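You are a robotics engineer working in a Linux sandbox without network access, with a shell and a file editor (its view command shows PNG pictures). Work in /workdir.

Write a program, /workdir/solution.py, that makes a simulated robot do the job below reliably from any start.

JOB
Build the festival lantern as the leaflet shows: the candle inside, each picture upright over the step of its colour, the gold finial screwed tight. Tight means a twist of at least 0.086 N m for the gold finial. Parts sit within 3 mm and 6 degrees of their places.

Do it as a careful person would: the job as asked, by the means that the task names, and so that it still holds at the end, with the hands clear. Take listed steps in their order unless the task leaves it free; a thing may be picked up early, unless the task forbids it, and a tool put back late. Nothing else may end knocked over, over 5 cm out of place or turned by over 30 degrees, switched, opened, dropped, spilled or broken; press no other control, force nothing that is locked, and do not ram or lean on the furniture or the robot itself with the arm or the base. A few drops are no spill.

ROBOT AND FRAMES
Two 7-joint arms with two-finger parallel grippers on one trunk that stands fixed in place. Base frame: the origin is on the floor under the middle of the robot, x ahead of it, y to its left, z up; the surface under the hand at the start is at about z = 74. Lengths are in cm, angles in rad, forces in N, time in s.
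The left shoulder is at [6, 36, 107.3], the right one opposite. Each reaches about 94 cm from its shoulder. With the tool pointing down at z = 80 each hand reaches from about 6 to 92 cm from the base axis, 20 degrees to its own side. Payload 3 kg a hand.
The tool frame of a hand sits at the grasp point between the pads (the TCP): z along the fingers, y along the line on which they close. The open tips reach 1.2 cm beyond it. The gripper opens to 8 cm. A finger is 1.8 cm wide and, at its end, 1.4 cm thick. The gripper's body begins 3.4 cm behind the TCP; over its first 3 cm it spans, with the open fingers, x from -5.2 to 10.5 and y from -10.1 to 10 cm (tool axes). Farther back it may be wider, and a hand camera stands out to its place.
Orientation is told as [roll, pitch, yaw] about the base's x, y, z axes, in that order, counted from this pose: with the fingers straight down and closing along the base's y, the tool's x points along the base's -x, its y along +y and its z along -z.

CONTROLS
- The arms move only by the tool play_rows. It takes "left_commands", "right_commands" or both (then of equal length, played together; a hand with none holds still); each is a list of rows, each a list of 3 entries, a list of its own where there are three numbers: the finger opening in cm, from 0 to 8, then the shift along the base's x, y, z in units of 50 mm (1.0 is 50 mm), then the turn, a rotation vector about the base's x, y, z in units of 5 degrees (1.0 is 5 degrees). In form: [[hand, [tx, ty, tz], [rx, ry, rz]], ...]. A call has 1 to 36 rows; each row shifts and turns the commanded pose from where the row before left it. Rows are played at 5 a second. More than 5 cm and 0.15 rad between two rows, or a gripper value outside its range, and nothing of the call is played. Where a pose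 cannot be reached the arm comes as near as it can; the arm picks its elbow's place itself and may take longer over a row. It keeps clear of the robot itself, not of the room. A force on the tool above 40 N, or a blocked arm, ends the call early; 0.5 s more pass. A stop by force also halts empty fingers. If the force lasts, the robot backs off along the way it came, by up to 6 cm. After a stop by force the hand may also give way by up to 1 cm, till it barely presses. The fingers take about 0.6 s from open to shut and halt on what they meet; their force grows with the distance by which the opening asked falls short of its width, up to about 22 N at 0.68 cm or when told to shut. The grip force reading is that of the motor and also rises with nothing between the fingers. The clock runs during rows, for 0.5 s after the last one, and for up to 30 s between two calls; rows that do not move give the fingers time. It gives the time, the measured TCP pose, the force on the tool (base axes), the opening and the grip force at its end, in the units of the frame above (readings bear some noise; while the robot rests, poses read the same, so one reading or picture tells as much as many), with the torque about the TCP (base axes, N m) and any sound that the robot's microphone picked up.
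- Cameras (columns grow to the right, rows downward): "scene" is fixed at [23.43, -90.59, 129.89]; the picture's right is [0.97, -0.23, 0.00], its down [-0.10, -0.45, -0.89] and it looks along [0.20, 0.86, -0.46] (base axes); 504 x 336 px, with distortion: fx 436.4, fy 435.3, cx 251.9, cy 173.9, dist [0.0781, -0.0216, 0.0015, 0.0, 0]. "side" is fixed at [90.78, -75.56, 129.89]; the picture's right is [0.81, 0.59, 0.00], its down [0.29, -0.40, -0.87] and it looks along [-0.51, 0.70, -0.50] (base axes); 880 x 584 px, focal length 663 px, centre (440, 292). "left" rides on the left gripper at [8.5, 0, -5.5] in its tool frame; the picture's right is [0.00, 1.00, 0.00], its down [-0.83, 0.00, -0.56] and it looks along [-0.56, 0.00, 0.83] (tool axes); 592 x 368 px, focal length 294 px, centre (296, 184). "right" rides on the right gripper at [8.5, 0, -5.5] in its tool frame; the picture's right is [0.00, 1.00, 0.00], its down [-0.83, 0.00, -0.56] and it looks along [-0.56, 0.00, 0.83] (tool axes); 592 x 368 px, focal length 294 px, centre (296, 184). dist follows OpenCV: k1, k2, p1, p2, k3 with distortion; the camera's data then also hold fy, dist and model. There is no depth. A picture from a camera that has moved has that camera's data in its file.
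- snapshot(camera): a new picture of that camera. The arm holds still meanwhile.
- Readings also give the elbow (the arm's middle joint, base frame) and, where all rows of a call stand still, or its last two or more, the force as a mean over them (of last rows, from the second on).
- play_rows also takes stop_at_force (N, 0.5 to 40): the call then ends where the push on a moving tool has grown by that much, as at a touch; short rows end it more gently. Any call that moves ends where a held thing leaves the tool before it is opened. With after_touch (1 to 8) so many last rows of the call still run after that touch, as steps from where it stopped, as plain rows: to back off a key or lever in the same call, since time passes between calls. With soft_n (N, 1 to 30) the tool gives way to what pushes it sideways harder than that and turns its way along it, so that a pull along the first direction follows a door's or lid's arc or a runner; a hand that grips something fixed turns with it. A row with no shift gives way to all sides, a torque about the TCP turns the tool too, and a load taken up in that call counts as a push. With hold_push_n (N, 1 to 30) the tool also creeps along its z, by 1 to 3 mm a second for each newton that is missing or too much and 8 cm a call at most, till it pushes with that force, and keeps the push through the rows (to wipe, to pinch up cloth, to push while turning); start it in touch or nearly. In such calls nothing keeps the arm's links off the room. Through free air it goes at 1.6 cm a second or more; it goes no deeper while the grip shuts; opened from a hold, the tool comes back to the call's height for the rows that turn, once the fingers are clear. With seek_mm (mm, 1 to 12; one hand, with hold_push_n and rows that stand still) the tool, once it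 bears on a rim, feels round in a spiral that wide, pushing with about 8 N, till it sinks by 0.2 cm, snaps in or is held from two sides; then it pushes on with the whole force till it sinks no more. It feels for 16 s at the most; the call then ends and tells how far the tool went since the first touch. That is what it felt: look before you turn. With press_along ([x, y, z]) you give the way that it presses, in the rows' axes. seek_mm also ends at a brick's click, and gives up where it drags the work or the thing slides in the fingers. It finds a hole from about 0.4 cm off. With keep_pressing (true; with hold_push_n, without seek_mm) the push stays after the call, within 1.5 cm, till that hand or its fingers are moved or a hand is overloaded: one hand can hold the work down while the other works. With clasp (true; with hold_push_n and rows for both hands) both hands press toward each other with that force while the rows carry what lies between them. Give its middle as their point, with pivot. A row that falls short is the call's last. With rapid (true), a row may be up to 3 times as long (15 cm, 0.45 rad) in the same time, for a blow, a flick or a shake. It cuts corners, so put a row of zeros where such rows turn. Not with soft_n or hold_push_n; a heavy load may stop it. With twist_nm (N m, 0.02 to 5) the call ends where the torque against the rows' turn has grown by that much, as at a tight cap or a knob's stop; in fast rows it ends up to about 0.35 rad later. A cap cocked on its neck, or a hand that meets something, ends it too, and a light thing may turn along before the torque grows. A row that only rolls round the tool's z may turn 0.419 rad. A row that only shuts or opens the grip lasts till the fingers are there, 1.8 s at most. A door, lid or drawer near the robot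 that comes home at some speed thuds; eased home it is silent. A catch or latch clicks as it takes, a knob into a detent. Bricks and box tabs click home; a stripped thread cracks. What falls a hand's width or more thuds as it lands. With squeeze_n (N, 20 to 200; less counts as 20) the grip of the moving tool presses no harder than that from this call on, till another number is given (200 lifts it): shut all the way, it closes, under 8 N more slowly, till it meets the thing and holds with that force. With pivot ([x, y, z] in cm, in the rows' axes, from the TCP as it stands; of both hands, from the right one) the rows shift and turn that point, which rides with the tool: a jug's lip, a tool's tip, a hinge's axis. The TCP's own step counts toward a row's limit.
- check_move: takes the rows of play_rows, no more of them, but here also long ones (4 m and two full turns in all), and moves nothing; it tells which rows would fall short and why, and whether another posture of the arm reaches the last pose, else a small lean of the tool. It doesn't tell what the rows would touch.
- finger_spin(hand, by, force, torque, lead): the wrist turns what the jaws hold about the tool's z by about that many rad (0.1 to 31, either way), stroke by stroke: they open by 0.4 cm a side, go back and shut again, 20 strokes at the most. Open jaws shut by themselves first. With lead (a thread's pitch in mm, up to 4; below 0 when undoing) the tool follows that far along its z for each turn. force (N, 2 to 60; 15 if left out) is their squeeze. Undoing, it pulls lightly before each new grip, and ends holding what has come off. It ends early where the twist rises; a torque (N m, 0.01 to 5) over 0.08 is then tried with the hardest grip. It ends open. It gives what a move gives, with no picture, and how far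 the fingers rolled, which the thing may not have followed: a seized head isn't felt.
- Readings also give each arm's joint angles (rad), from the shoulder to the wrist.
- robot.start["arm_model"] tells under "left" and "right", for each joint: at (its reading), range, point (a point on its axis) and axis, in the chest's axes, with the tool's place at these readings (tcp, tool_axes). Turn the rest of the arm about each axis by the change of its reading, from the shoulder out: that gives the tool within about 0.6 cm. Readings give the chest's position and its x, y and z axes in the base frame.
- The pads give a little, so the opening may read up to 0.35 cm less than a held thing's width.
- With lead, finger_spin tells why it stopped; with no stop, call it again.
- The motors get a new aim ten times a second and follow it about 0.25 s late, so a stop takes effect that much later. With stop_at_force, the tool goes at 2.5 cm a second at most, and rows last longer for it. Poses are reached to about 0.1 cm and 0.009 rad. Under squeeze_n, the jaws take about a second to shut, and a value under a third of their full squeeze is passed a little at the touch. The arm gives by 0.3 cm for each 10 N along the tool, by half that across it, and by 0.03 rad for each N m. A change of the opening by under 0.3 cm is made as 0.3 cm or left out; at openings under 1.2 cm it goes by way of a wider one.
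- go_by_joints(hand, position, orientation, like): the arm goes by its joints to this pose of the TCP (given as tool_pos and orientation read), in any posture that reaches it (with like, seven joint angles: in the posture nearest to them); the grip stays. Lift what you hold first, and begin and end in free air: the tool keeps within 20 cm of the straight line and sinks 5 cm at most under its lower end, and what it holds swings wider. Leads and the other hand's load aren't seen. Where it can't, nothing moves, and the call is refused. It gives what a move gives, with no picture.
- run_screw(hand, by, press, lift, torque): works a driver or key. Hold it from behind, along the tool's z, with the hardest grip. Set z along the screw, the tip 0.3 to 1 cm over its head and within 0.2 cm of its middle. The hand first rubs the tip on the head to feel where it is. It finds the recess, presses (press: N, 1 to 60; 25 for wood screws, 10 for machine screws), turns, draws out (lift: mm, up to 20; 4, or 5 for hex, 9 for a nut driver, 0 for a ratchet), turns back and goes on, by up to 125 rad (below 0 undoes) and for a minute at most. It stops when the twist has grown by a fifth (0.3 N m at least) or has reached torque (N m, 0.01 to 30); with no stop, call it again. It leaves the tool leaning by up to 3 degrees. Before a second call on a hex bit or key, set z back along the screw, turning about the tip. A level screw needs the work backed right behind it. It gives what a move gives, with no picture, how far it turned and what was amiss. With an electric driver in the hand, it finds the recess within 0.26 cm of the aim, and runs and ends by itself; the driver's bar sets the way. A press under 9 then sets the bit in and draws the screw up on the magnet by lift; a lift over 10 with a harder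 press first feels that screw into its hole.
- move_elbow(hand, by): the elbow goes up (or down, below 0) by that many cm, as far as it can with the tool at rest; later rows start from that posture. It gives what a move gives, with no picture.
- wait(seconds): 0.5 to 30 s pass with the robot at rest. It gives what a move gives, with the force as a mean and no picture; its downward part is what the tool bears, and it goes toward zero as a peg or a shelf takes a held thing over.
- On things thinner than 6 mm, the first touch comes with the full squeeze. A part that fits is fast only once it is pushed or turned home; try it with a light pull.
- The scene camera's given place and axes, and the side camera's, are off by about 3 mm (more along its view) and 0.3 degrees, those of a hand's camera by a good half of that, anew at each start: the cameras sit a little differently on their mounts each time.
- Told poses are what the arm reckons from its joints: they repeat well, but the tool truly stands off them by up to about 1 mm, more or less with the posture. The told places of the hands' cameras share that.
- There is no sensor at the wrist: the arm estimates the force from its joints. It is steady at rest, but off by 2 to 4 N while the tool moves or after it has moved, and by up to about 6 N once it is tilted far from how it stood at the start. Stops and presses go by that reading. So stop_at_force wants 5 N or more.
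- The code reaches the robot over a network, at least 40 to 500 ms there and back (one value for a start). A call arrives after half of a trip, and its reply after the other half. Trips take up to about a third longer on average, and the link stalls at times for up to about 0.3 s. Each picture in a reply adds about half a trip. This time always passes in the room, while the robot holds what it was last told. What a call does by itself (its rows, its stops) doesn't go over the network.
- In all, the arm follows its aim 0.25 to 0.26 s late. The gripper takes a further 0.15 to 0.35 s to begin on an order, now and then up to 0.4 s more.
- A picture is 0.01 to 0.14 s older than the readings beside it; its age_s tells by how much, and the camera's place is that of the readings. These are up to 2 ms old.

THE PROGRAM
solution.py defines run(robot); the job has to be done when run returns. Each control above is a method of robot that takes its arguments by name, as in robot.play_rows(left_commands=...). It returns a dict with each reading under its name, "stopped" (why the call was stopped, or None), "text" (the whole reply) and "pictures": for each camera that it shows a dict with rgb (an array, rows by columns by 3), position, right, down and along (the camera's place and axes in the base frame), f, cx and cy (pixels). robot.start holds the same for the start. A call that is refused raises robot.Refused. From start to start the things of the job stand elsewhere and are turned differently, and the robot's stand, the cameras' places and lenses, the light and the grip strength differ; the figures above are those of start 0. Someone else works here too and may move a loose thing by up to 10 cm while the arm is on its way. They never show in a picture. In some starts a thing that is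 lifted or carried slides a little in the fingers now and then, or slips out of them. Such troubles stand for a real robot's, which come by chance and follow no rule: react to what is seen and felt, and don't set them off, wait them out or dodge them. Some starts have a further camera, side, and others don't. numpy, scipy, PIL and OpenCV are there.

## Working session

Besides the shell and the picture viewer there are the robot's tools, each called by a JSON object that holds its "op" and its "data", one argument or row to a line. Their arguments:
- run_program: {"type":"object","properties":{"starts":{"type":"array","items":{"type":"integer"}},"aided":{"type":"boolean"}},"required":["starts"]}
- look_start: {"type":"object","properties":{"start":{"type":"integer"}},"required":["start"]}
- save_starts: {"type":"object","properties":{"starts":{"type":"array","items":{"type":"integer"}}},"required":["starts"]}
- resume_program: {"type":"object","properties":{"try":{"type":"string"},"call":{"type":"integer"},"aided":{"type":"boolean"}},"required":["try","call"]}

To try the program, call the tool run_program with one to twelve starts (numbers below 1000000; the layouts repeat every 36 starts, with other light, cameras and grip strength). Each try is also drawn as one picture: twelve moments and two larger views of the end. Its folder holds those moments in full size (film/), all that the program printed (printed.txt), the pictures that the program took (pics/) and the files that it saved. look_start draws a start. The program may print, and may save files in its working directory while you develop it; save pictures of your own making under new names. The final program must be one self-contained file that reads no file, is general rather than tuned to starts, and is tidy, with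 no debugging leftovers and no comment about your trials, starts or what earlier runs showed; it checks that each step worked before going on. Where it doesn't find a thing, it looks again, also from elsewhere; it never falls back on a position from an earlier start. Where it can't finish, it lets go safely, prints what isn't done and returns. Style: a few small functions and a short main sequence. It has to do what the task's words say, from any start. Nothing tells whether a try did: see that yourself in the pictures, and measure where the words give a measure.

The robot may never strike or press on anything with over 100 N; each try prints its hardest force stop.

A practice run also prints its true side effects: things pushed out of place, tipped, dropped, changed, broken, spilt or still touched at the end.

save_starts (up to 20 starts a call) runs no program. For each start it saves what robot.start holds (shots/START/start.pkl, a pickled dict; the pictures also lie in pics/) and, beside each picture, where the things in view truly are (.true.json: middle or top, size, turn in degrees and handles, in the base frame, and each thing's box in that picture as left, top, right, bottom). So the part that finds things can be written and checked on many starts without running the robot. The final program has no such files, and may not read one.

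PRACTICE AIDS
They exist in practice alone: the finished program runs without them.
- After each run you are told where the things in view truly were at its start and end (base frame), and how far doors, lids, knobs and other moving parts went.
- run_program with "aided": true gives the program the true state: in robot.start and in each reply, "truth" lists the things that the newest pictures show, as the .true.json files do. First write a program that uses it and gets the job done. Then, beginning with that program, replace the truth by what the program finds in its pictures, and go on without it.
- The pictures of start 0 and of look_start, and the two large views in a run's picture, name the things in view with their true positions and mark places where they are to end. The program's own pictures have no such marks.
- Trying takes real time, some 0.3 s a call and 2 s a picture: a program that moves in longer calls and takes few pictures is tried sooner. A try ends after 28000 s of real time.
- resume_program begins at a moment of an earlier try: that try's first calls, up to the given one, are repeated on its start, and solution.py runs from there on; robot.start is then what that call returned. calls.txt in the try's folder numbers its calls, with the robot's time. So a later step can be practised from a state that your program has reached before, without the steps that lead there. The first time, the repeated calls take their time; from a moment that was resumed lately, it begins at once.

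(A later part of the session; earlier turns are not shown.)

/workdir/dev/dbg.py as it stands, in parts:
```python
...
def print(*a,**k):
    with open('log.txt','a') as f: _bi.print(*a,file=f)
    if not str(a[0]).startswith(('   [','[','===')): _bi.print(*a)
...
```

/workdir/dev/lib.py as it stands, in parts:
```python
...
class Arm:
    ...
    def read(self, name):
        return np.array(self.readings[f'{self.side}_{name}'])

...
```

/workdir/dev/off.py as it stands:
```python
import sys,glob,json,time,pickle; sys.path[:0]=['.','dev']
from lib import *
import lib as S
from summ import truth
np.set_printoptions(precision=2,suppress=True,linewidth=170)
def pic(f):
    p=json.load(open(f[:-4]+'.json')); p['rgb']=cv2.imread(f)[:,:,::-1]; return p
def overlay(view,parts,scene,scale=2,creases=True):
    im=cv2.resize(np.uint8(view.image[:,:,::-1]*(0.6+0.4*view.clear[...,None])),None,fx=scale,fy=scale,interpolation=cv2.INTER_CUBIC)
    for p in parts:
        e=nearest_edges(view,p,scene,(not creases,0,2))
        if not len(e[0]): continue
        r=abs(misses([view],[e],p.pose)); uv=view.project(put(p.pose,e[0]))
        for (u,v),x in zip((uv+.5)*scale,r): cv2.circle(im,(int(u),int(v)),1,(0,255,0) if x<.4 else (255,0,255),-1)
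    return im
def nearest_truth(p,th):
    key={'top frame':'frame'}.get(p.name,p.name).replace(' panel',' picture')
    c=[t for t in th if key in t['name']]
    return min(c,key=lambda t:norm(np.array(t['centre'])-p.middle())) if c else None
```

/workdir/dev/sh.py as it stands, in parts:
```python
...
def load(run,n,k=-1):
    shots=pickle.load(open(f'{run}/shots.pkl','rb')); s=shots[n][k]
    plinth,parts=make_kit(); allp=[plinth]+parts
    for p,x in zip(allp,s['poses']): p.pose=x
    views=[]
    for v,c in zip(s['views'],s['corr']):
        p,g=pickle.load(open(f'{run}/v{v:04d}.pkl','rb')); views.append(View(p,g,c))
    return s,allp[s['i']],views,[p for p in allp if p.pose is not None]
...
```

{"op": "run_program", "data": {
  "starts": [0,1,6,33,7,9],
  "aided": true
}}

```text
start 0: the program ran to its end; ended at 430 s after 250 calls; force stops 0; side effects: none; picture: runs/042_start0/film.png
truly, at the start (base frame, cm): lantern plinth middle [48.5, -6.2, 76.4], turned -90.0 degrees; battery candle middle [27.1, 20.7, 77.8], turned -80.0 degrees; lantern post middle [33.5, 26.3, 81.4], turned -90.0 degrees; lantern post middle [33.5, 20.3, 81.4], turned -90.0 degrees; lantern post middle [33.5, 14.3, 81.4], turned -90.0 degrees; lantern post middle [33.5, 8.3, 81.4], turned -90.0 degrees; yellow picture panel middle [32.5, -22.2, 80.4], turned 0.0 degrees; blue picture panel middle [32.5, -27.8, 80.4], turned 0.0 degrees; orange picture panel middle [32.5, -33.4, 80.4], turned 0.0 degrees; purple picture panel middle [32.5, -39.0, 80.4], turned 0.0 degrees; top frame middle [50.5, 15.9, 79.3], turned 41.0 degrees; large roof middle [54.3, -27.9, 76.7], turned 132.0 degrees; small roof middle [51.2, 33.2, 76.2], turned -78.0 degrees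; gold finial middle [24.1, -8.9, 76.2], turned 64.0 degrees; green craft board middle [42.5, -6.2, 75.3], turned -90.0 degrees; lantern leaflet middle [78.1, 18.6, 87.3], turned -82.0 degrees
truly, at the end (base frame, cm): lantern plinth middle [48.5, -6.2, 76.4], turned -90.0 degrees; battery candle middle [48.5, -6.1, 79.3], turned 11.0 degrees; lantern post middle [43.5, -1.3, 82.8], turned -179.0 degrees; lantern post middle [53.5, -1.3, 82.8], turned -90.0 degrees; lantern post middle [43.5, -11.2, 82.8], turned -90.0 degrees; lantern post middle [53.5, -11.2, 82.8], turned -90.0 degrees; yellow picture panel middle [32.4, -24.3, 81.0], turned 0.0 degrees; blue picture panel middle [32.5, -27.3, 80.4], turned 0.0 degrees; orange picture panel middle [32.6, -30.4, 79.1], turned 90.0 degrees; purple picture panel middle [35.1, -29.5, 80.0], turned 0.0 degrees; top frame middle [50.5, 15.9, 79.3], turned 41.0 degrees; large roof middle [54.3, -27.9, 76.7], turned 132.0 degrees; small roof middle [51.2, 33.2, 76.2], turned -78.0 degrees; gold finial middle [24.1, -8.8, 76.2], turned 64.0 degrees
landed purple panel ([35.1, -29.6, 79.9], 0.0, 28)
landed orange panel ([32.7, -30.4, 79.1], 90.0, 90)
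skip blue panel the fingers missed the blue panel
landed yellow panel ([32.4, -24.3, 81.0], 0.0, 25)

start 1: the program ran to its end; ended at 416 s after 235 calls; force stops 0; side effects: none; picture: runs/042_start1/film.png
truly, at the start (base frame, cm): lantern plinth middle [40.0, -6.2, 76.4], turned -174.0 degrees; battery candle middle [23.2, -23.9, 77.1], turned -63.0 degrees; lantern post middle [32.9, 30.0, 81.4], turned -89.0 degrees; lantern post middle [33.0, 24.0, 81.4], turned -89.0 degrees; lantern post middle [33.1, 18.0, 81.4], turned -89.0 degrees; lantern post middle [33.2, 12.0, 81.4], turned -89.0 degrees; yellow picture panel middle [32.5, -18.5, 80.4], turned 1.0 degrees; blue picture panel middle [32.6, -24.1, 80.4], turned 1.0 degrees; orange picture panel middle [32.7, -29.7, 80.4], turned 1.0 degrees; purple picture panel middle [32.7, -35.3, 80.4], turned 1.0 degrees; top frame middle [47.6, 15.0, 79.3], turned -174.0 degrees; large roof middle [51.3, -30.0, 76.7], turned 4.0 degrees; small roof middle [54.3, 35.7, 76.4], turned 176.0 degrees; gold finial middle [25.4, 6.4, 76.8], turned 140.0 degrees; lantern leaflet middle [81.7, 16.1, 87.3], turned -75.0 degrees; yellow t-shirt middle [61.6, -51.1, 75.2], its own corners (two of the hem, then the upper outer ends) [[49.1, -44.0, 74.2], [50.4, -43.7, 75.2], [59.2, -52.2, 75.6], [59.7, -53.8, 74.5]], the middle of its top edge [51.9, -58.3, 74.9], 25% lying open
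truly, at the end (base frame, cm): lantern plinth middle [40.0, -6.2, 76.4], turned -174.0 degrees; battery candle middle [40.0, -6.2, 79.5], turned -171.0 degrees; lantern post middle [44.5, -0.7, 82.8], turned -174.0 degrees; lantern post middle [34.5, -1.7, 82.8], turned -84.0 degrees; lantern post middle [45.5, -10.7, 82.8], turned -84.0 degrees; lantern post middle [35.5, -11.7, 82.8], turned -84.0 degrees; yellow picture panel middle [32.5, -18.3, 80.5], turned 1.0 degrees; blue picture panel middle [32.9, -24.4, 80.4], turned 1.0 degrees; orange picture panel middle [50.4, -19.6, 75.7], turned 96.0 degrees; purple picture panel middle [44.7, -43.7, 74.9], turned 61.0 degrees; top frame middle [47.6, 15.0, 79.3], turned -174.0 degrees; large roof middle [51.3, -30.0, 76.7], turned 4.0 degrees; small roof middle [54.3, 35.7, 76.4], turned 176.0 degrees; gold finial middle [25.4, 6.4, 76.8], turned 140.0 degrees; yellow t-shirt middle [61.6, -51.1, 75.2], its own corners (two of the hem, then the upper outer ends) [[49.1, -44.1, 74.2], [50.4, -43.7, 74.5], [59.2, -52.2, 75.6], [59.7, -53.8, 74.5]], the middle of its top edge [51.9, -58.3, 74.9], 25% lying open
Setback: the fingers do not get round the candle.
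landed purple panel ([44.7, -43.7, 74.9], 61.0, 93)
landed orange panel ([50.4, -19.6, 75.7], 96.0, 90)
skip blue panel the blue panel is not where it was
skip yellow panel no hand can bring the yellow panel to its place

start 6: the program ran to its end; ended at 419 s after 261 calls; force stops 0; side effects: la bear is still touched; la cub is still touched; picture: runs/042_start6/film.png
truly, at the start (base frame, cm): lantern plinth middle [48.6, 2.0, 76.4], turned 105.0 degrees; battery candle middle [32.5, 1.3, 77.8], turned 178.0 degrees; lantern post middle [33.5, 36.3, 81.4], turned -90.0 degrees; lantern post middle [33.5, 30.3, 81.4], turned -90.0 degrees; lantern post middle [33.5, 24.3, 81.4], turned -90.0 degrees; lantern post middle [33.5, 18.3, 81.4], turned -90.0 degrees; yellow picture panel middle [32.5, -12.2, 80.4], turned 0.0 degrees; blue picture panel middle [32.5, -17.8, 80.4], turned 0.0 degrees; orange picture panel middle [32.5, -23.4, 80.4], turned 0.0 degrees; purple picture panel middle [32.5, -29.0, 80.4], turned 0.0 degrees; top frame middle [51.0, 21.6, 79.3], turned -90.0 degrees; large roof middle [49.9, -23.3, 76.7], turned -71.0 degrees; small roof middle [46.1, 41.4, 76.5], turned 48.0 degrees; gold finial middle [22.1, 0.5, 75.0], turned -114.0 degrees; lantern leaflet middle [75.2, 27.5, 87.3], turned -85.0 degrees; green craft board middle [42.5, 3.8, 75.3], turned -90.0 degrees
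truly, at the end (base frame, cm): lantern plinth middle [48.6, 2.0, 76.4], turned 105.0 degrees; battery candle middle [48.6, 2.0, 79.4], turned -154.0 degrees; lantern post middle [52.2, 8.1, 82.8], turned -165.0 degrees; lantern post middle [42.6, 5.6, 82.8], turned -165.0 degrees; lantern post middle [54.7, -1.6, 82.8], turned -165.0 degrees; lantern post middle [45.1, -4.1, 82.8], turned -75.0 degrees; yellow picture panel middle [25.7, -3.1, 76.3], turned 126.0 degrees; blue picture panel middle [42.6, -11.9, 75.3], turned -81.0 degrees; orange picture panel middle [17.1, -17.4, 74.8], turned 155.0 degrees; purple picture panel middle [20.3, -17.9, 74.8], turned 101.0 degrees; top frame middle [51.0, 21.6, 79.3], turned -90.0 degrees; large roof middle [49.9, -23.3, 76.7], turned -71.0 degrees; small roof middle [46.1, 41.5, 76.5], turned 48.0 degrees; gold finial middle [22.1, 0.5, 75.0], turned -114.0 degrees; yellow t-shirt middle [61.6, -46.1, 75.2], its own corners (two of the hem, then the upper outer ends) [[49.1, -39.0, 74.2], [50.4, -38.7, 75.2], [59.2, -47.2, 75.6], [59.7, -48.8, 74.5]], the middle of its top edge [51.9, -53.3, 74.9], 25% lying open
landed purple panel ([20.9, -18.3, 74.8], 109.0, 96)
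landed orange panel ([17.7, -18.1, 74.8], 148.0, 93)
landed blue panel ([42.4, -11.7, 76.1], -78.0, 90)
landed yellow panel ([25.7, -3.1, 76.3], 126.0, 90)

start 33: the program ran to its end; ended at 401 s after 248 calls; force stops 0; side effects: none; picture: runs/042_start33/film.png
truly, at the start (base frame, cm): lantern plinth middle [48.6, -7.3, 76.4], turned -91.0 degrees; battery candle middle [29.3, -6.8, 77.8], turned 78.0 degrees; lantern post middle [34.1, 25.4, 81.4], turned -91.0 degrees; lantern post middle [34.0, 19.4, 81.4], turned -91.0 degrees; lantern post middle [33.9, 13.4, 81.4], turned -91.0 degrees; lantern post middle [33.8, 7.4, 81.4], turned -91.0 degrees; yellow picture panel middle [32.4, -23.1, 80.4], turned -1.0 degrees; blue picture panel middle [32.3, -28.7, 80.4], turned -1.0 degrees; orange picture panel middle [32.2, -34.2, 80.4], turned -1.0 degrees; purple picture panel middle [32.1, -39.8, 80.4], turned -1.0 degrees; top frame middle [49.5, 9.4, 79.3], turned -97.0 degrees; large roof middle [52.3, -37.2, 76.7], turned 24.0 degrees; small roof middle [42.3, 30.8, 76.4], turned 9.0 degrees; gold finial middle [23.7, -30.0, 76.2], turned -50.0 degrees; lantern leaflet middle [72.4, 13.3, 87.3], turned -92.0 degrees; green craft board middle [42.6, -7.2, 75.3], turned -91.0 degrees
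truly, at the end (base frame, cm): lantern plinth middle [48.6, -7.3, 76.4], turned -91.0 degrees; battery candle middle [48.6, -7.2, 79.3], turned 68.0 degrees; lantern post middle [43.8, 3.2, 78.1], turned 179.0 degrees; lantern post middle [53.7, -2.3, 82.8], turned -91.0 degrees; lantern post middle [43.5, -6.8, 79.5], turned -91.0 degrees; lantern post middle [53.5, -12.3, 82.8], turned -91.0 degrees; yellow picture panel middle [32.4, -23.5, 80.4], turned -1.0 degrees; blue picture panel middle [42.6, -17.1, 77.4], turned 2.0 degrees; orange picture panel middle [32.2, -34.7, 80.4], turned -1.0 degrees; purple picture panel middle [46.1, -18.0, 77.3], turned 2.0 degrees; top frame middle [49.5, 9.4, 79.3], turned -97.0 degrees; large roof middle [52.3, -37.2, 76.7], turned 24.0 degrees; small roof middle [42.3, 30.8, 76.4], turned 9.0 degrees; gold finial middle [23.7, -30.0, 76.2], turned -49.0 degrees
landed purple panel ([36.0, -29.2, 80.3], -1.0, 13)
landed orange panel ([32.2, -34.7, 80.4], -1.0, 6)
landed blue panel ([42.6, -17.1, 77.4], 2.0, 67)
landed yellow panel ([32.4, -23.5, 80.4], -1.0, 6)

start 7: the program ran to its end; ended at 352 s after 229 calls; force stops 0; side effects: la bear is still touched; picture: runs/042_start7/film.png
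truly, at the start (base frame, cm): lantern plinth middle [51.9, 3.6, 76.4], turned -89.0 degrees; battery candle middle [30.3, 15.0, 77.8], turned 27.0 degrees; lantern post middle [36.3, 35.8, 81.4], turned -89.0 degrees; lantern post middle [36.4, 29.8, 81.4], turned -89.0 degrees; lantern post middle [36.5, 23.8, 81.4], turned -89.0 degrees; lantern post middle [36.7, 17.8, 81.4], turned -89.0 degrees; yellow picture panel middle [36.2, -12.7, 80.4], turned 1.0 degrees; blue picture panel middle [36.3, -18.3, 80.4], turned 1.0 degrees; orange picture panel middle [36.4, -23.9, 80.4], turned 1.0 degrees; purple picture panel middle [36.5, -29.5, 80.4], turned 1.0 degrees; top frame middle [54.1, 21.4, 79.3], turned -89.0 degrees; large roof middle [58.7, -20.0, 76.7], turned -76.0 degrees; small roof middle [48.5, 39.9, 76.6], turned -74.0 degrees; gold finial middle [30.9, 2.1, 76.8], turned -39.0 degrees; lantern leaflet middle [80.3, 30.3, 87.3], turned -99.0 degrees; green craft board middle [45.9, 3.5, 75.3], turned -89.0 degrees
truly, at the end (base frame, cm): lantern plinth middle [51.9, 3.6, 76.4], turned -89.0 degrees; battery candle middle [51.9, 3.7, 79.4], turned 55.0 degrees; lantern post middle [56.8, 8.6, 82.8], turned -89.0 degrees; lantern post middle [46.9, 8.6, 82.8], turned -179.0 degrees; lantern post middle [56.9, -1.3, 82.8], turned -89.0 degrees; lantern post middle [47.0, -1.4, 82.8], turned -89.0 degrees; yellow picture panel middle [36.1, -12.2, 80.4], turned 1.0 degrees; blue picture panel middle [43.0, -8.6, 75.3], turned 47.0 degrees; orange picture panel middle [21.3, -19.9, 74.1], turned 152.0 degrees; purple picture panel middle [33.0, -13.7, 79.4], turned 85.0 degrees; top frame middle [54.1, 21.4, 79.3], turned -89.0 degrees; large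 roof middle [58.7, -20.0, 76.7], turned -76.0 degrees; small roof middle [48.5, 39.9, 76.6], turned -74.0 degrees; gold finial middle [30.9, 2.1, 76.8], turned -39.0 degrees
landed purple panel ([33.0, -13.9, 79.5], 84.0, 90)
landed orange panel ([21.9, -22.7, 75.6], -180.0, 135)
landed blue panel ([43.0, -8.6, 75.3], 47.0, 90)
skip yellow panel the yellow panel is not where it was

start 9: the program ran to its end; ended at 346 s after 223 calls; force stops 0; side effects: la rabbit on the floor; picture: runs/042_start9/film.png
truly, at the start (base frame, cm): lantern plinth middle [57.1, 0.4, 76.4], turned -89.0 degrees; battery candle middle [37.8, 1.9, 77.8], turned -175.0 degrees; lantern post middle [41.7, 32.7, 81.4], turned -89.0 degrees; lantern post middle [41.7, 26.7, 81.4], turned -89.0 degrees; lantern post middle [41.8, 20.7, 81.4], turned -89.0 degrees; lantern post middle [41.9, 14.7, 81.4], turned -89.0 degrees; yellow picture panel middle [41.2, -15.8, 80.4], turned 1.0 degrees; blue picture panel middle [41.3, -21.4, 80.4], turned 1.0 degrees; orange picture panel middle [41.4, -27.0, 80.4], turned 1.0 degrees; purple picture panel middle [41.5, -32.6, 80.4], turned 1.0 degrees; top frame middle [57.4, 19.9, 79.3], turned -178.0 degrees; large roof middle [58.3, -24.9, 76.7], turned 93.0 degrees; small roof middle [50.9, 36.5, 76.6], turned 167.0 degrees; gold finial middle [37.2, -8.4, 76.8], turned 39.0 degrees; green craft board middle [51.1, 0.3, 75.3], turned -89.0 degrees
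truly, at the end (base frame, cm): lantern plinth middle [57.1, 0.4, 76.4], turned -89.0 degrees; battery candle middle [57.0, 0.3, 79.4], turned -159.0 degrees; lantern post middle [62.0, 5.5, 82.8], turned -89.0 degrees; lantern post middle [52.0, 5.3, 82.8], turned -89.0 degrees; lantern post middle [62.1, -4.5, 82.8], turned -89.0 degrees; lantern post middle [52.1, -4.7, 82.8], turned -89.0 degrees; yellow picture panel middle [-17.7, -30.2, 0.1], turned 117.0 degrees; blue picture panel middle [41.3, -20.9, 80.4], turned 1.0 degrees; orange picture panel middle [45.0, -22.2, 80.4], turned 11.0 degrees; purple picture panel middle [46.7, -21.1, 81.3], turned 4.0 degrees; top frame middle [57.4, 19.9, 79.3], turned -178.0 degrees; large roof middle [58.3, -24.9, 76.7], turned 93.0 degrees; small roof middle [50.9, 36.5, 76.6], turned 167.0 degrees; gold finial middle [37.2, -8.4, 76.8], turned 39.0 degrees
landed purple panel ([46.7, -21.3, 81.4], 4.0, 17)
landed orange panel ([45.0, -22.2, 80.4], 11.0, 7)
skip blue panel the blue panel is not where it was
landed yellow panel ([-17.7, -30.2, 0.1], 117.0, 90)
```

```bash
cd /workdir && ls runs/042_start0 | head -20 && ls runs/042_start0/film && for s in 0 1 6 33 7 9; do echo "-- $s"; grep -E 'drop|landed|skip|SETBACK|STOP|swing|cross' runs/042_start$s/log.txt | grep -v checkpoint | cut -c1-170; done
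```

```text
calls.txt
ck0014.pkl
ck0043.pkl
ck0068.pkl
ck0091.pkl
ck0112.pkl
ck0146.pkl
ck0160.pkl
ck0175.pkl
ck0188.pkl
ck0202.pkl
ck0235.pkl
ck0249.pkl
film
film.png
log.txt
pics
printed.txt
shots.pkl
solution.py
00_0s.png
01_20s.png
02_68s.png
03_84s.png
04_108s.png
05_129s.png
06_162s.png
07_194s.png
08_246s.png
09_289s.png
10_363s.png
11_430s.png
-- 0
   [20] swing right [13.71, -16.02, 132.0] moved 0.01
   [45] swing right [1.3, -34.9, 139.6] moved 0.04
   [134] STOP stopped in row 8 (left hand): the force on the tool changed by as much as was asked; the c [([-1.1, -0.5, -0.5], [43.57, -1.64, 89.14])] None
=== drop purple panel call 160 row 6 [ 34.6  -33.41 102.19]
   [167] swing left [0.1, 35.81, 139.38] moved 0.04
landed purple panel ([35.1, -29.6, 79.9], 0.0, 28)
=== drop orange panel call 188 row 9 [ 39.75 -25.46 102.3 ]
landed orange panel ([32.7, -30.4, 79.1], 90.0, 90)
   [206] swing left [14.8, 17.99, 133.09] moved 0.02
[220] pick SETBACK the fingers missed the blue panel
skip blue panel the fingers missed the blue panel
=== drop yellow panel call 235 row 4 [ 32.88 -21.12  98.56]
   [241] swing left [0.09, 35.81, 139.41] moved 0.05
landed yellow panel ([32.4, -24.3, 81.0], 0.0, 25)
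-- 1
[31] pick SETBACK the fingers do not get round the candle
[31] install SETBACK the fingers do not get round the candle
   [38] swing left [0.09, 35.8, 139.39] moved 0.06
   [46] swing left [11.39, 18.89, 134.62] moved 0.08
=== drop purple panel call 187 row 5 [ 33.75 -33.55 102.38]
landed purple panel ([44.7, -43.7, 74.9], 61.0, 93)
=== drop orange panel call 215 row 9 [ 41.02 -15.16  98.53]
landed orange panel ([50.4, -19.6, 75.7], 96.0, 90)
skip blue panel the blue panel is not where it was
[234] plan SETBACK no hand can bring the yellow panel to its place
skip yellow panel no hand can bring the yellow panel to its place
-- 6
   [58] STOP stopped in row 6 (left hand): the force on the tool changed by as much as was asked; the c [([-0.9, 1.6, 0.5], [52.2, 7.89, 89.22])] None
   [140] swing left [15.2, 17.2, 132.39] moved 0.08
=== drop purple panel call 151 row 8 [ 41.63 -17.78  98.53]
landed purple panel ([20.9, -18.3, 74.8], 109.0, 96)
   [166] swing right [1.1, -34.81, 139.6] moved 0.03
   [175] swing right [3.3, -37.59, 139.8] moved 0.03
=== drop orange panel call 188 row 6 [ 33.64 -19.61  98.75]
   [190] swing right [1.41, -34.9, 139.61] moved 0.04
landed orange panel ([17.7, -18.1, 74.8], 148.0, 93)
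=== drop blue panel call 217 row 3 [ 32.48 -17.74 100.  ]
   [223] swing left [-0.0, 35.79, 139.39] moved 0.06
landed blue panel ([42.4, -11.7, 76.1], -78.0, 90)
=== drop yellow panel call 247 row 9 [42.01 -5.94 99.91]
landed yellow panel ([25.7, -3.1, 76.3], 126.0, 90)
-- 33
=== drop purple panel call 144 row 8 [ 36.59 -28.75 102.1 ]
   [151] swing left [0.09, 35.7, 139.39] moved 0.07
landed purple panel ([36.0, -29.2, 80.3], -1.0, 13)
=== drop orange panel call 172 row 6 [ 35.17 -30.99 102.1 ]
landed orange panel ([32.2, -34.7, 80.4], -1.0, 6)
   [190] swing left [14.9, 17.51, 132.69] moved 0.02
=== drop blue panel call 203 row 9 [ 46.31 -18.26  97.98]
   [209] swing left [0.11, 35.7, 139.39] moved 0.01
landed blue panel ([42.6, -17.1, 77.4], 2.0, 67)
=== drop yellow panel call 233 row 4 [ 32.83 -21.89  98.55]
landed yellow panel ([32.4, -23.5, 80.4], -1.0, 6)
   [248] swing right [1.2, -34.92, 139.6] moved 0.05
-- 7
=== drop purple panel call 148 row 9 [ 42.67 -12.61 100.  ]
landed purple panel ([33.0, -13.9, 79.5], 84.0, 90)
=== drop orange panel call 180 row 6 [ 41.61 -17.92  99.98]
landed orange panel ([21.9, -22.7, 75.6], -180.0, 135)
=== drop blue panel call 209 row 9 [49.85 -7.25 98.47]
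landed blue panel ([43.0, -8.6, 75.3], 47.0, 90)
skip yellow panel the yellow panel is not where it was
-- 9
=== drop purple panel call 144 row 8 [ 46.7  -18.64 100.22]
landed purple panel ([46.7, -21.3, 81.4], 4.0, 17)
=== drop orange panel call 173 row 6 [ 46.53 -21.16 100.17]
   [175] swing right [1.41, -35.0, 139.59] moved 0.04
landed orange panel ([45.0, -22.2, 80.4], 11.0, 7)
skip blue panel the blue panel is not where it was
=== drop yellow panel call 208 row 8 [ 43.77 -10.08  98.72]
landed yellow panel ([-17.7, -30.2, 0.1], 117.0, 90)
```

View /workdir/runs/042_start6/film.png

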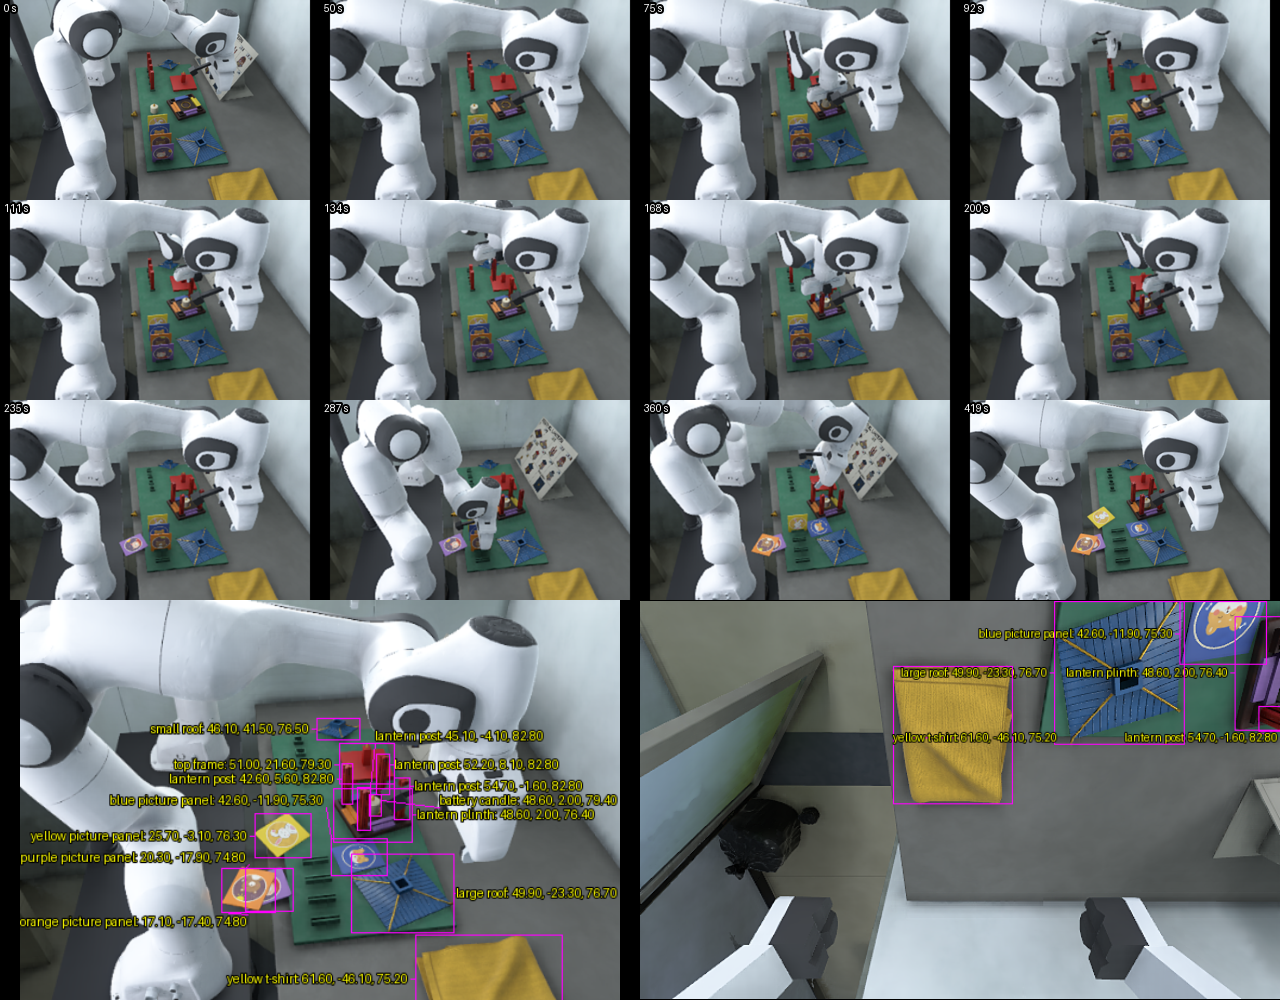

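```bash
cd /workdir && for r in 034 035 036 037 038 039 040; do d=$(ls -d runs/${r}_* | head -1); echo "=== $d"; awk '/^def run\(robot\)/{f=1} f' $d/solution.py | head -24 | cut -c1-230; done 2>/dev/null | head -130
```

```text
=== runs/034_start33
def run(robot):
    job=Job(_Rob(robot)); L,R=job.arms
    def show(a,T,tag,t0): print(tag,f"{a.readings['t']-t0:.1f}s err",np.round(apart(a.tool(),T),3),'dq',(a.read('joint angles')-a.posture(T)).round(2),'elb',a.read('elbow').round(0),a.readings.get('stopped'))
    t=[0]
    def go(a,x,y,z,yaw,p=0,r=0,rows=False):
        T=pose((x,y,z))@spin(yaw)@pitch(p)@roll(r)@DOWN
        try: a.move(T) if rows else a.swing(T)
        except robot.Refused as e: print('refused',x,y,z,yaw,str(e)[:260]); return
        show(a,T,('rows' if rows else 'joints')+str((x,y,z,yaw,p,r)),t[0]); t[0]=a.readings['t']
    print(L.tool_at(L.read('joint angles'))[:3,3],L.tool()[:3,3])
    go(R,48,-46,117,0); go(L,48,38,117,0); print(L.readings['text'][:160]); go(L,48,28,110,0); go(L,34,19,101,-1.57); go(L,34,19,102,-1.57); go(L,34,32,101,-1.57); go(L,50,-10,101,-1.57)
    go(L,50,-10,101,0,rows=True); go(L,50,-10,101,0); go(L,50,-10,101,-2.6,rows=True); go(L,50,-10,101,-2.6)
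    go(L,30,-15,101,-2.6); go(L,24,-24,101,-3.1); go(L,24,-24,90,-3.1,rows=True); go(L,24,-24,101,-3.1,rows=True); go(L,48,10,110,-1)
    go(L,48,60,110,-1); go(L,65,-12,72,-1); go(L,28,19,96,-1.57); go(L,48,38,117,0)
    go(R,40,-30,100,0); go(R,25,-24,100,0,0.5); go(R,25,-24,86,0,0.5,rows=True); go(R,25,-24,100,0,0.5,rows=True); go(R,45,-45,95,0,0,-.75); go(R,60,-10,100,1.57,0,0.75);go(R,48,-46,117,0)
=== runs/035_start33
def run(robot):
    job=Job(_Rob(robot)); L,R=job.arms; L.move(at_height(L.tool(),110),_T(48,38,117)); R.move(at_height(R.tool(),105))
    _lay(R,40,-21,BOARD,QUARTER); t=_say('laid',R)
    P=lambda t:pose(t['centre'])@spin(np.radians(wrap(t['yaw']-90,180)+90))
    # corner grasp
    for s,dz in ((2.2,.1),(1.2,.05)):
        T=P(t)@pose((-4.4,-5.25,0))@spin(np.pi/4)@pose((s,0,0)); yaw=wrap(lean_and_yaw(T)[1]-.8,np.pi)+.8; T=_T(*T[:2,3],BOARD+1.2,yaw)
        R.grip(8); _go(R,up(1)@T,92); R.move(up(-.4)@T,step=.15,stop_at_force=6); _say('touch',R); R.move(up(dz+.1)@R.tool(),step=.2); R.grip(0); t=_say('shut',R)
        R.move(up(3)@R.tool(),step=.5); t=_say('lifted',R); R.move(up(-2.7)@R.tool(),step=.5); R.grip(8); R.move(up(8)@R.tool()); t=_say('open',R)
    # drag
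    yaw=lean_and_yaw(P(t))[1]; T=_T(*t['centre'][:2],BOARD+1.5,yaw); R.grip(4); _go(R,up(1)@T,92); R.move(up(-.5)@T,step=.15,stop_at_force=5); _say('press',R)
    s=R.tool(); R.move(_T(s[0,3]+5,-21,s[2,3],QUARTER),step=.5,hold_push_n=6); t=_say('dragged',R)
    s=R.tool(); R.move(_T(58,-21,s[2,3],QUARTER),step=.5,hold_push_n=6); t=_say('dragged',R); R.move(up(10)@R.tool()); _say('up',R)
=== runs/036_start33
def run(robot):
    r=_Rob(robot); r.start=dict(robot.start); job=Job(r); L,R=job.arms
    t=_say('now',R); E=np.array(t['centre'])+(5.25,0,-.1); scoop(R,E,np.array([1.,0,0]),10.5,TABLE)
=== runs/037_start33
def run(robot):
    r=_Rob(robot); r.start=dict(robot.start); job=Job(r); L,a=job.arms
    t=_say('now',a); u=np.array([1.,0,0])
    for phi,g in ((.3,7.9),(.5,7.9),(.65,7.9),(.78,7.9)):
        if t['centre'][0]<57.2:
            a.grip(4); _go(a,_T(t['centre'][0]-2,-21,77.3,QUARTER),84); a.move(up(-1)@a.tool(),step=.15,stop_at_force=5); a.move(pose((57.7-t['centre'][0],0,0))@a.tool(),step=.4,hold_push_n=4); a.move(up(3)@a.tool()); t=_say('drag
        E=np.array(t['centre'])+(5.25,0,-.1)
        R0=spin(-QUARTER)@roll(-phi)@DOWN; c=put(R0,(0,g/2,1.24)); R0=R0@spin(np.pi); at=lambda p:pose(p-c)@R0
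        a.grip(g); _go(a,at(np.r_[(E+u)[:2],76]),84); s=a.look().tool; a.move(up(-2.2)@s,start=s,step=.1,stop_at_force=5); s=a.look().tool
        print('phi',phi,'corner height',round(s[2,3]+c[2]-TABLE,2),'expected',round(1.4*np.sin(phi),2),a.read('wrist_force'))
        a.move(up(.05)@s,pose((-1.7,0,.05))@s,start=s,step=.3); _say('in',a,'right'); s=a.look().tool
        a.move(pose((-.5,0,.5))@s,start=s,step=.1); _say('up.5',a,'right'); a.move(pose((-1.2,0,1.5))@s,step=.15); _say('up1.5',a,'right')
        a.move(pose((.8,0,.3))@s,step=.3); a.move(pose((1.5,0,5))@s); t=_say('off',a)
=== runs/038_start33
def run(robot):
    r=_Rob(robot); r.start=dict(robot.start); job=Job(r); L,a=job.arms
    t=_th('purple'); u=np.array([1.,0,0])
    def drag(x,dx,N,z=77.3):
        a.grip(4); _go(a,_T(x,-21,z,QUARTER),84); a.move(up(-1.2)@a.tool(),step=.15,stop_at_force=5); a.play([[4,[0,0,0],[0,0,0]]]*4,hold_push_n=N); f0=a.read('wrist_force')
        a.move(pose((dx,0,0))@a.tool(),step=.4,hold_push_n=N); print('drag',dx,N,f0); t=_say('dragged',a); a.move(up(3)@a.tool()); return t
    drag(44,3,15); drag(47,-3,15); drag(56,-4,15); t=drag(51,3,15)
    for phi in (.45,.33):
        t=drag(t['centre'][0]-2,57.6-t['centre'][0],10); g=3.5
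        E=np.array(t['centre'])+(5.25,0,-.1)
        R0=spin(-QUARTER)@roll(-phi)@DOWN; c=put(R0,(0,g/2,1.24)); R0=R0@spin(np.pi); at=lambda p:pose(p-c)@R0; y=put(spin(-QUARTER)@roll(-phi)@DOWN,(0,1,0))
        a.grip(g); _go(a,at(np.r_[(E+u)[:2],76]),84); s=a.look().tool; a.move(up(-2.2)@s,start=s,step=.1,stop_at_force=5); s=a.look().tool
        a.move(up(.03)@s,pose((-1.4,0,.03))@s,start=s,step=.3); s=a.look().tool
        for g2 in (2.8,2.2,1.7,1.3,0.9):
            s2=pose(y*(g-max(g2,1.3))/2)@s; a.move(s2,start=a.look().tool,step=.2); a.grip(g2)
        _say('pinched',a,'right'); a.move(pose((-.2,0,1))@a.tool(),step=.15); _say('up1',a,'right'); a.grip(0); a.move(pose((-.5,0,2))@a.tool(),step=.2); t=_say('up3',a,'right')
        if t['tilt']<86: a.move(pose((-3,0,5))@a.tool(),step=.4); _say('up8',a,'right'); break
        a.grip(4); a.move(up(4)@a.tool())
=== runs/039_start33
def run(robot):
    r=_Rob(robot); r.start=dict(robot.start); job=Job(r); L,a=job.arms
    t=_say('now',a); u=np.array([1.,0,0])
    scoop(a,np.r_[t['centre'][0]+5.25,t['centre'][1],BOARD],u,10.5,.2,.8)
=== runs/040_start33
def run(robot):
    r=_Rob(robot); r.start=dict(robot.start); job=Job(r); L,a=job.arms
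    t=_say('now',a); u=np.array([1.,0,0])
    scoop(a,np.r_[t['centre'][0]+5.25,t['centre'][1],BOARD],u,10.5,.2,.8)
```

```bash
cd /workdir && cat > dev/x.py <<'E'
import sys,glob,pickle,re,cv2,numpy as np
ims=[]
for s in (0,1,6,7,9,33):
    d=f'runs/042_start{s}'
    for m in re.finditer(r'checkpoint (\d+) looked',open(d+'/log.txt').read()):
        n=int(m[1]); p,g=pickle.load(open(f'{d}/v{n:04d}.pkl','rb')); im=np.uint8(p['rgb'])[:,:,::-1].copy()
        cv2.putText(im,f'{s}:{n}',(5,25),0,.9,(255,255,255),2); ims.append(cv2.resize(im,None,fx=.66,fy=.66,interpolation=cv2.INTER_AREA))
while len(ims)%4: ims.append(ims[0]*0)
cv2.imwrite('pics/drops.png',np.vstack([np.hstack(ims[k:k+4]) for k in range(0,len(ims),4)]))
E
python dev/x.py
```

```text
(no output)
```

View /workdir/pics/drops.png

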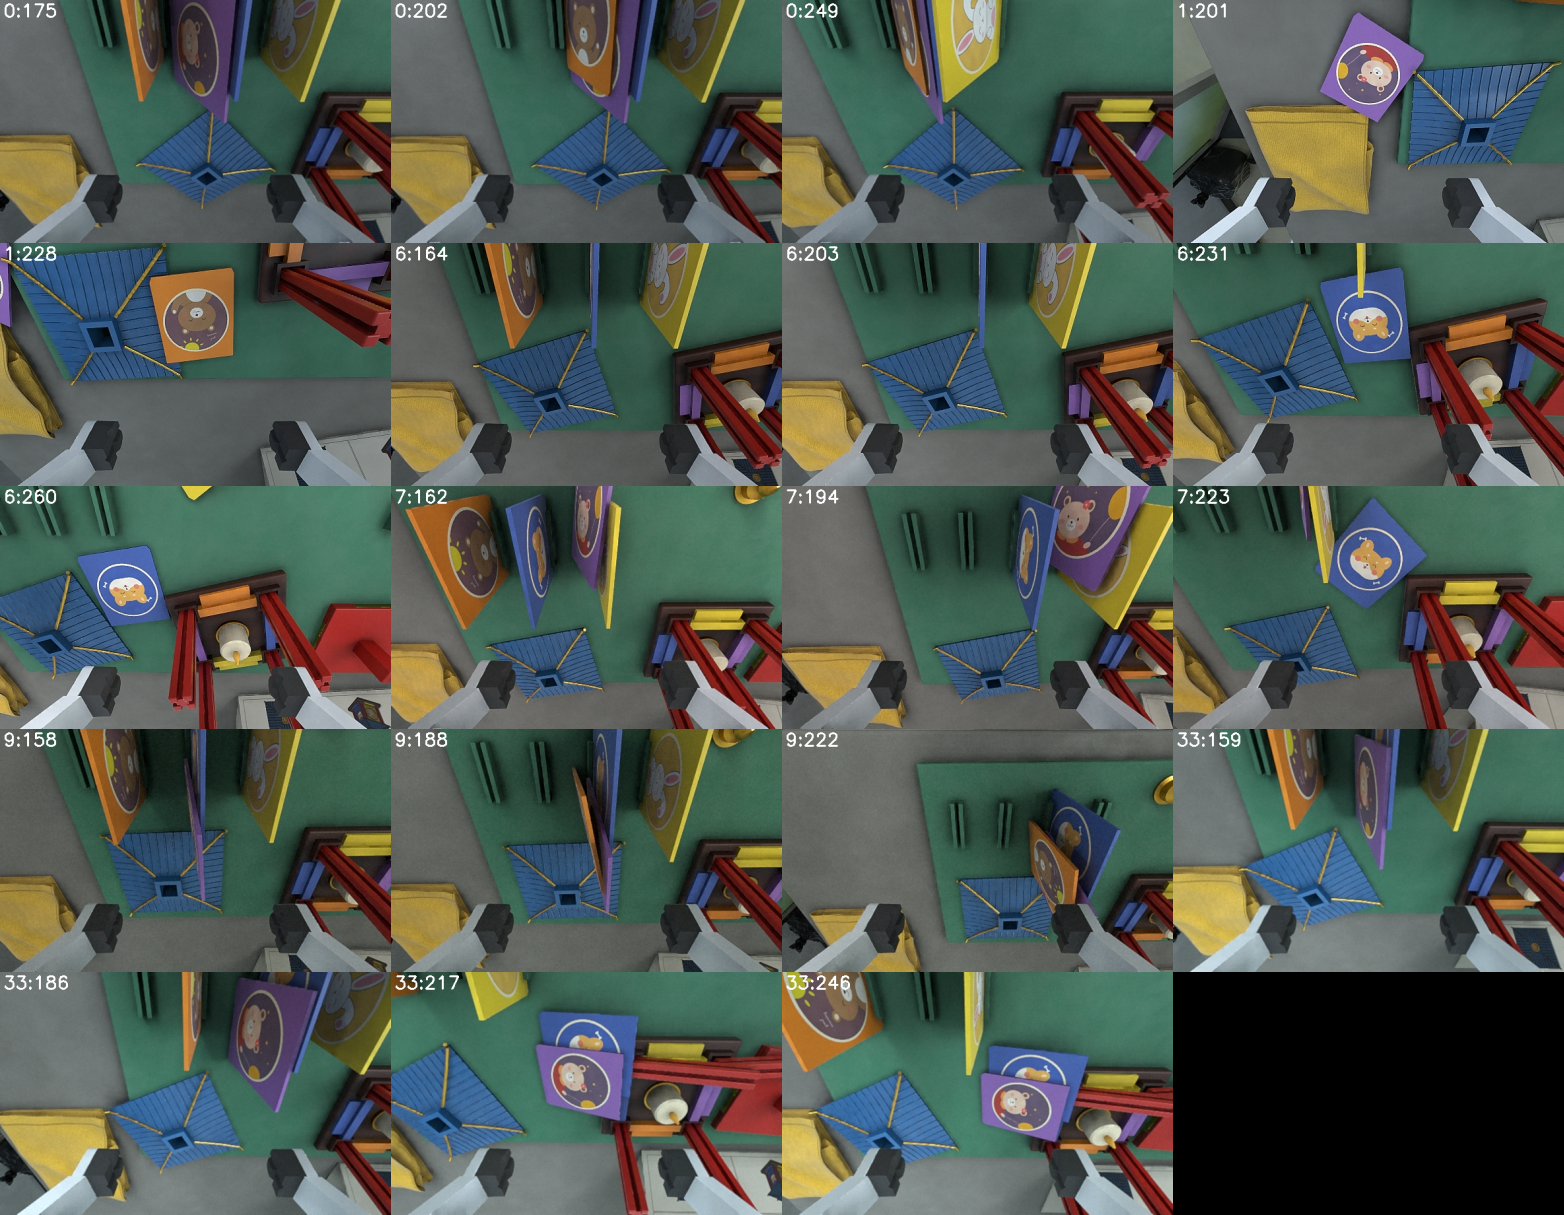

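```bash
cd /workdir && cat dev/resurvey.py dev/fake.py; python - <<'E'
import pickle
p,g=pickle.load(open('runs/042_start6/v0231.pkl','rb')); th=p['truth']; th=th['things'] if isinstance(th,dict) else th
print([t for t in th if 'blue' in t['name']])
E
grep -h -A12 'plan .* panel' runs/042_start[69]/log.txt | grep 'pick gap' | head -8; cat dev/vis.py | grep -n '^def '
```

```text
# resurvey.py run ckpt_before ckpt_survey: repeats a survey offline
from fake import *
import re
def replay(run,before,n):
    d=glob.glob(f'runs/{run}*')[0]
    j=job_at(run,before or n)
    if not before:
        for p in [j.plinth]+j.parts: p.pose=None
    ns=sorted(k for k in (int(f[-8:-4]) for f in glob.glob(d+'/v*.pkl')) if k<=n)[-4:]
    pics=[pickle.load(open(f'{d}/v{k:04d}.pkl','rb')) for k in ns]
    it=iter(pics); j.travel=lambda a,g:None
    for a in j.arms: a.look=lambda a=a:View(*next(it),a.correction)
    th={}
    for p,g in pics:
        t=p.get('truth') or []; t=t['things'] if isinstance(t,dict) else t
        for x in t: th[x['name'],tuple(x.get('centre',()))]=x
    return j,list(th.values())
if __name__=='__main__':
    j,th=replay(sys.argv[1],int(sys.argv[2]),int(sys.argv[3])); s0=S.search
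    def s1(part,*a,**k):
        t=time.time(); r=s0(part,*a,**k); x=nearest_truth(part,th)
        print(f'{part.name:13s} {r:.2f} {time.time()-t:.1f}s tilt {np.degrees(tilt_of(part.pose)):.1f}',(part.middle()-x['centre'],x['tilt']) if x else ''); return r
    S.search=s1
    try: j.survey()
    except Setback as e: print(e)
    print([p.name for p in j.parts if p.seated])
from off import *
class Fake:
    Refused=KeyError
    def __init__(s,n=7): s.start=pickle.load(open(f'shots/{n}/start.pkl','rb'))
    def check_move(s,**k): return {'text':''}
def job_at(run,ck,n=7):
    j=Job(Fake(n)); c=pickle.load(open(glob.glob(f'runs/{run}*')[0]+f'/ck{ck:04d}.pkl','rb'))
    for p,(a,b,st) in zip([j.plinth]+j.parts,c['poses']): p.pose,p.seated,p.home=a,b,st
    for a,x in zip(j.arms,c['corr']): a.correction=x
    j.board.pose=c.get('board')
    j.park=lambda but=None:None
    return j
[{'name': 'blue picture panel', 'centre': [42.4, -11.7, 76.1], 'size': [8.8, 0.3, 10.5], 'yaw': -78.0, 'tilt': 90, 'foot_top_z': [75.2, 76.9]}]
[150] pick gap 0.3 force 32.2
[187] pick gap 0.3 force 32.7
[216] pick gap 0.3 force 31.9
[246] pick gap 0.3 force 31.7
[143] pick gap 0.3 force 24.5
[172] pick gap 0.3 force 25.2
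[207] pick gap 0.3 force 24.8
6:def pose(shift=(0, 0, 0), turn=(0, 0, 0)):
12:def put(T, points):
14:def twist(T):
16:def box(colour, xs, ys, zs):
18:def fourfold(solids):
20:def moved(T, solids):
22:def tube(colour, inner, outer, zs):
24:def lathe(colour, *profile, sides=24):
27:def ring(colour, radii, zs, sides=24):
91:def find_edges(view, shape, T, reach, covers=()):
114:def draw(view, items, scale=3, covers=()):
```

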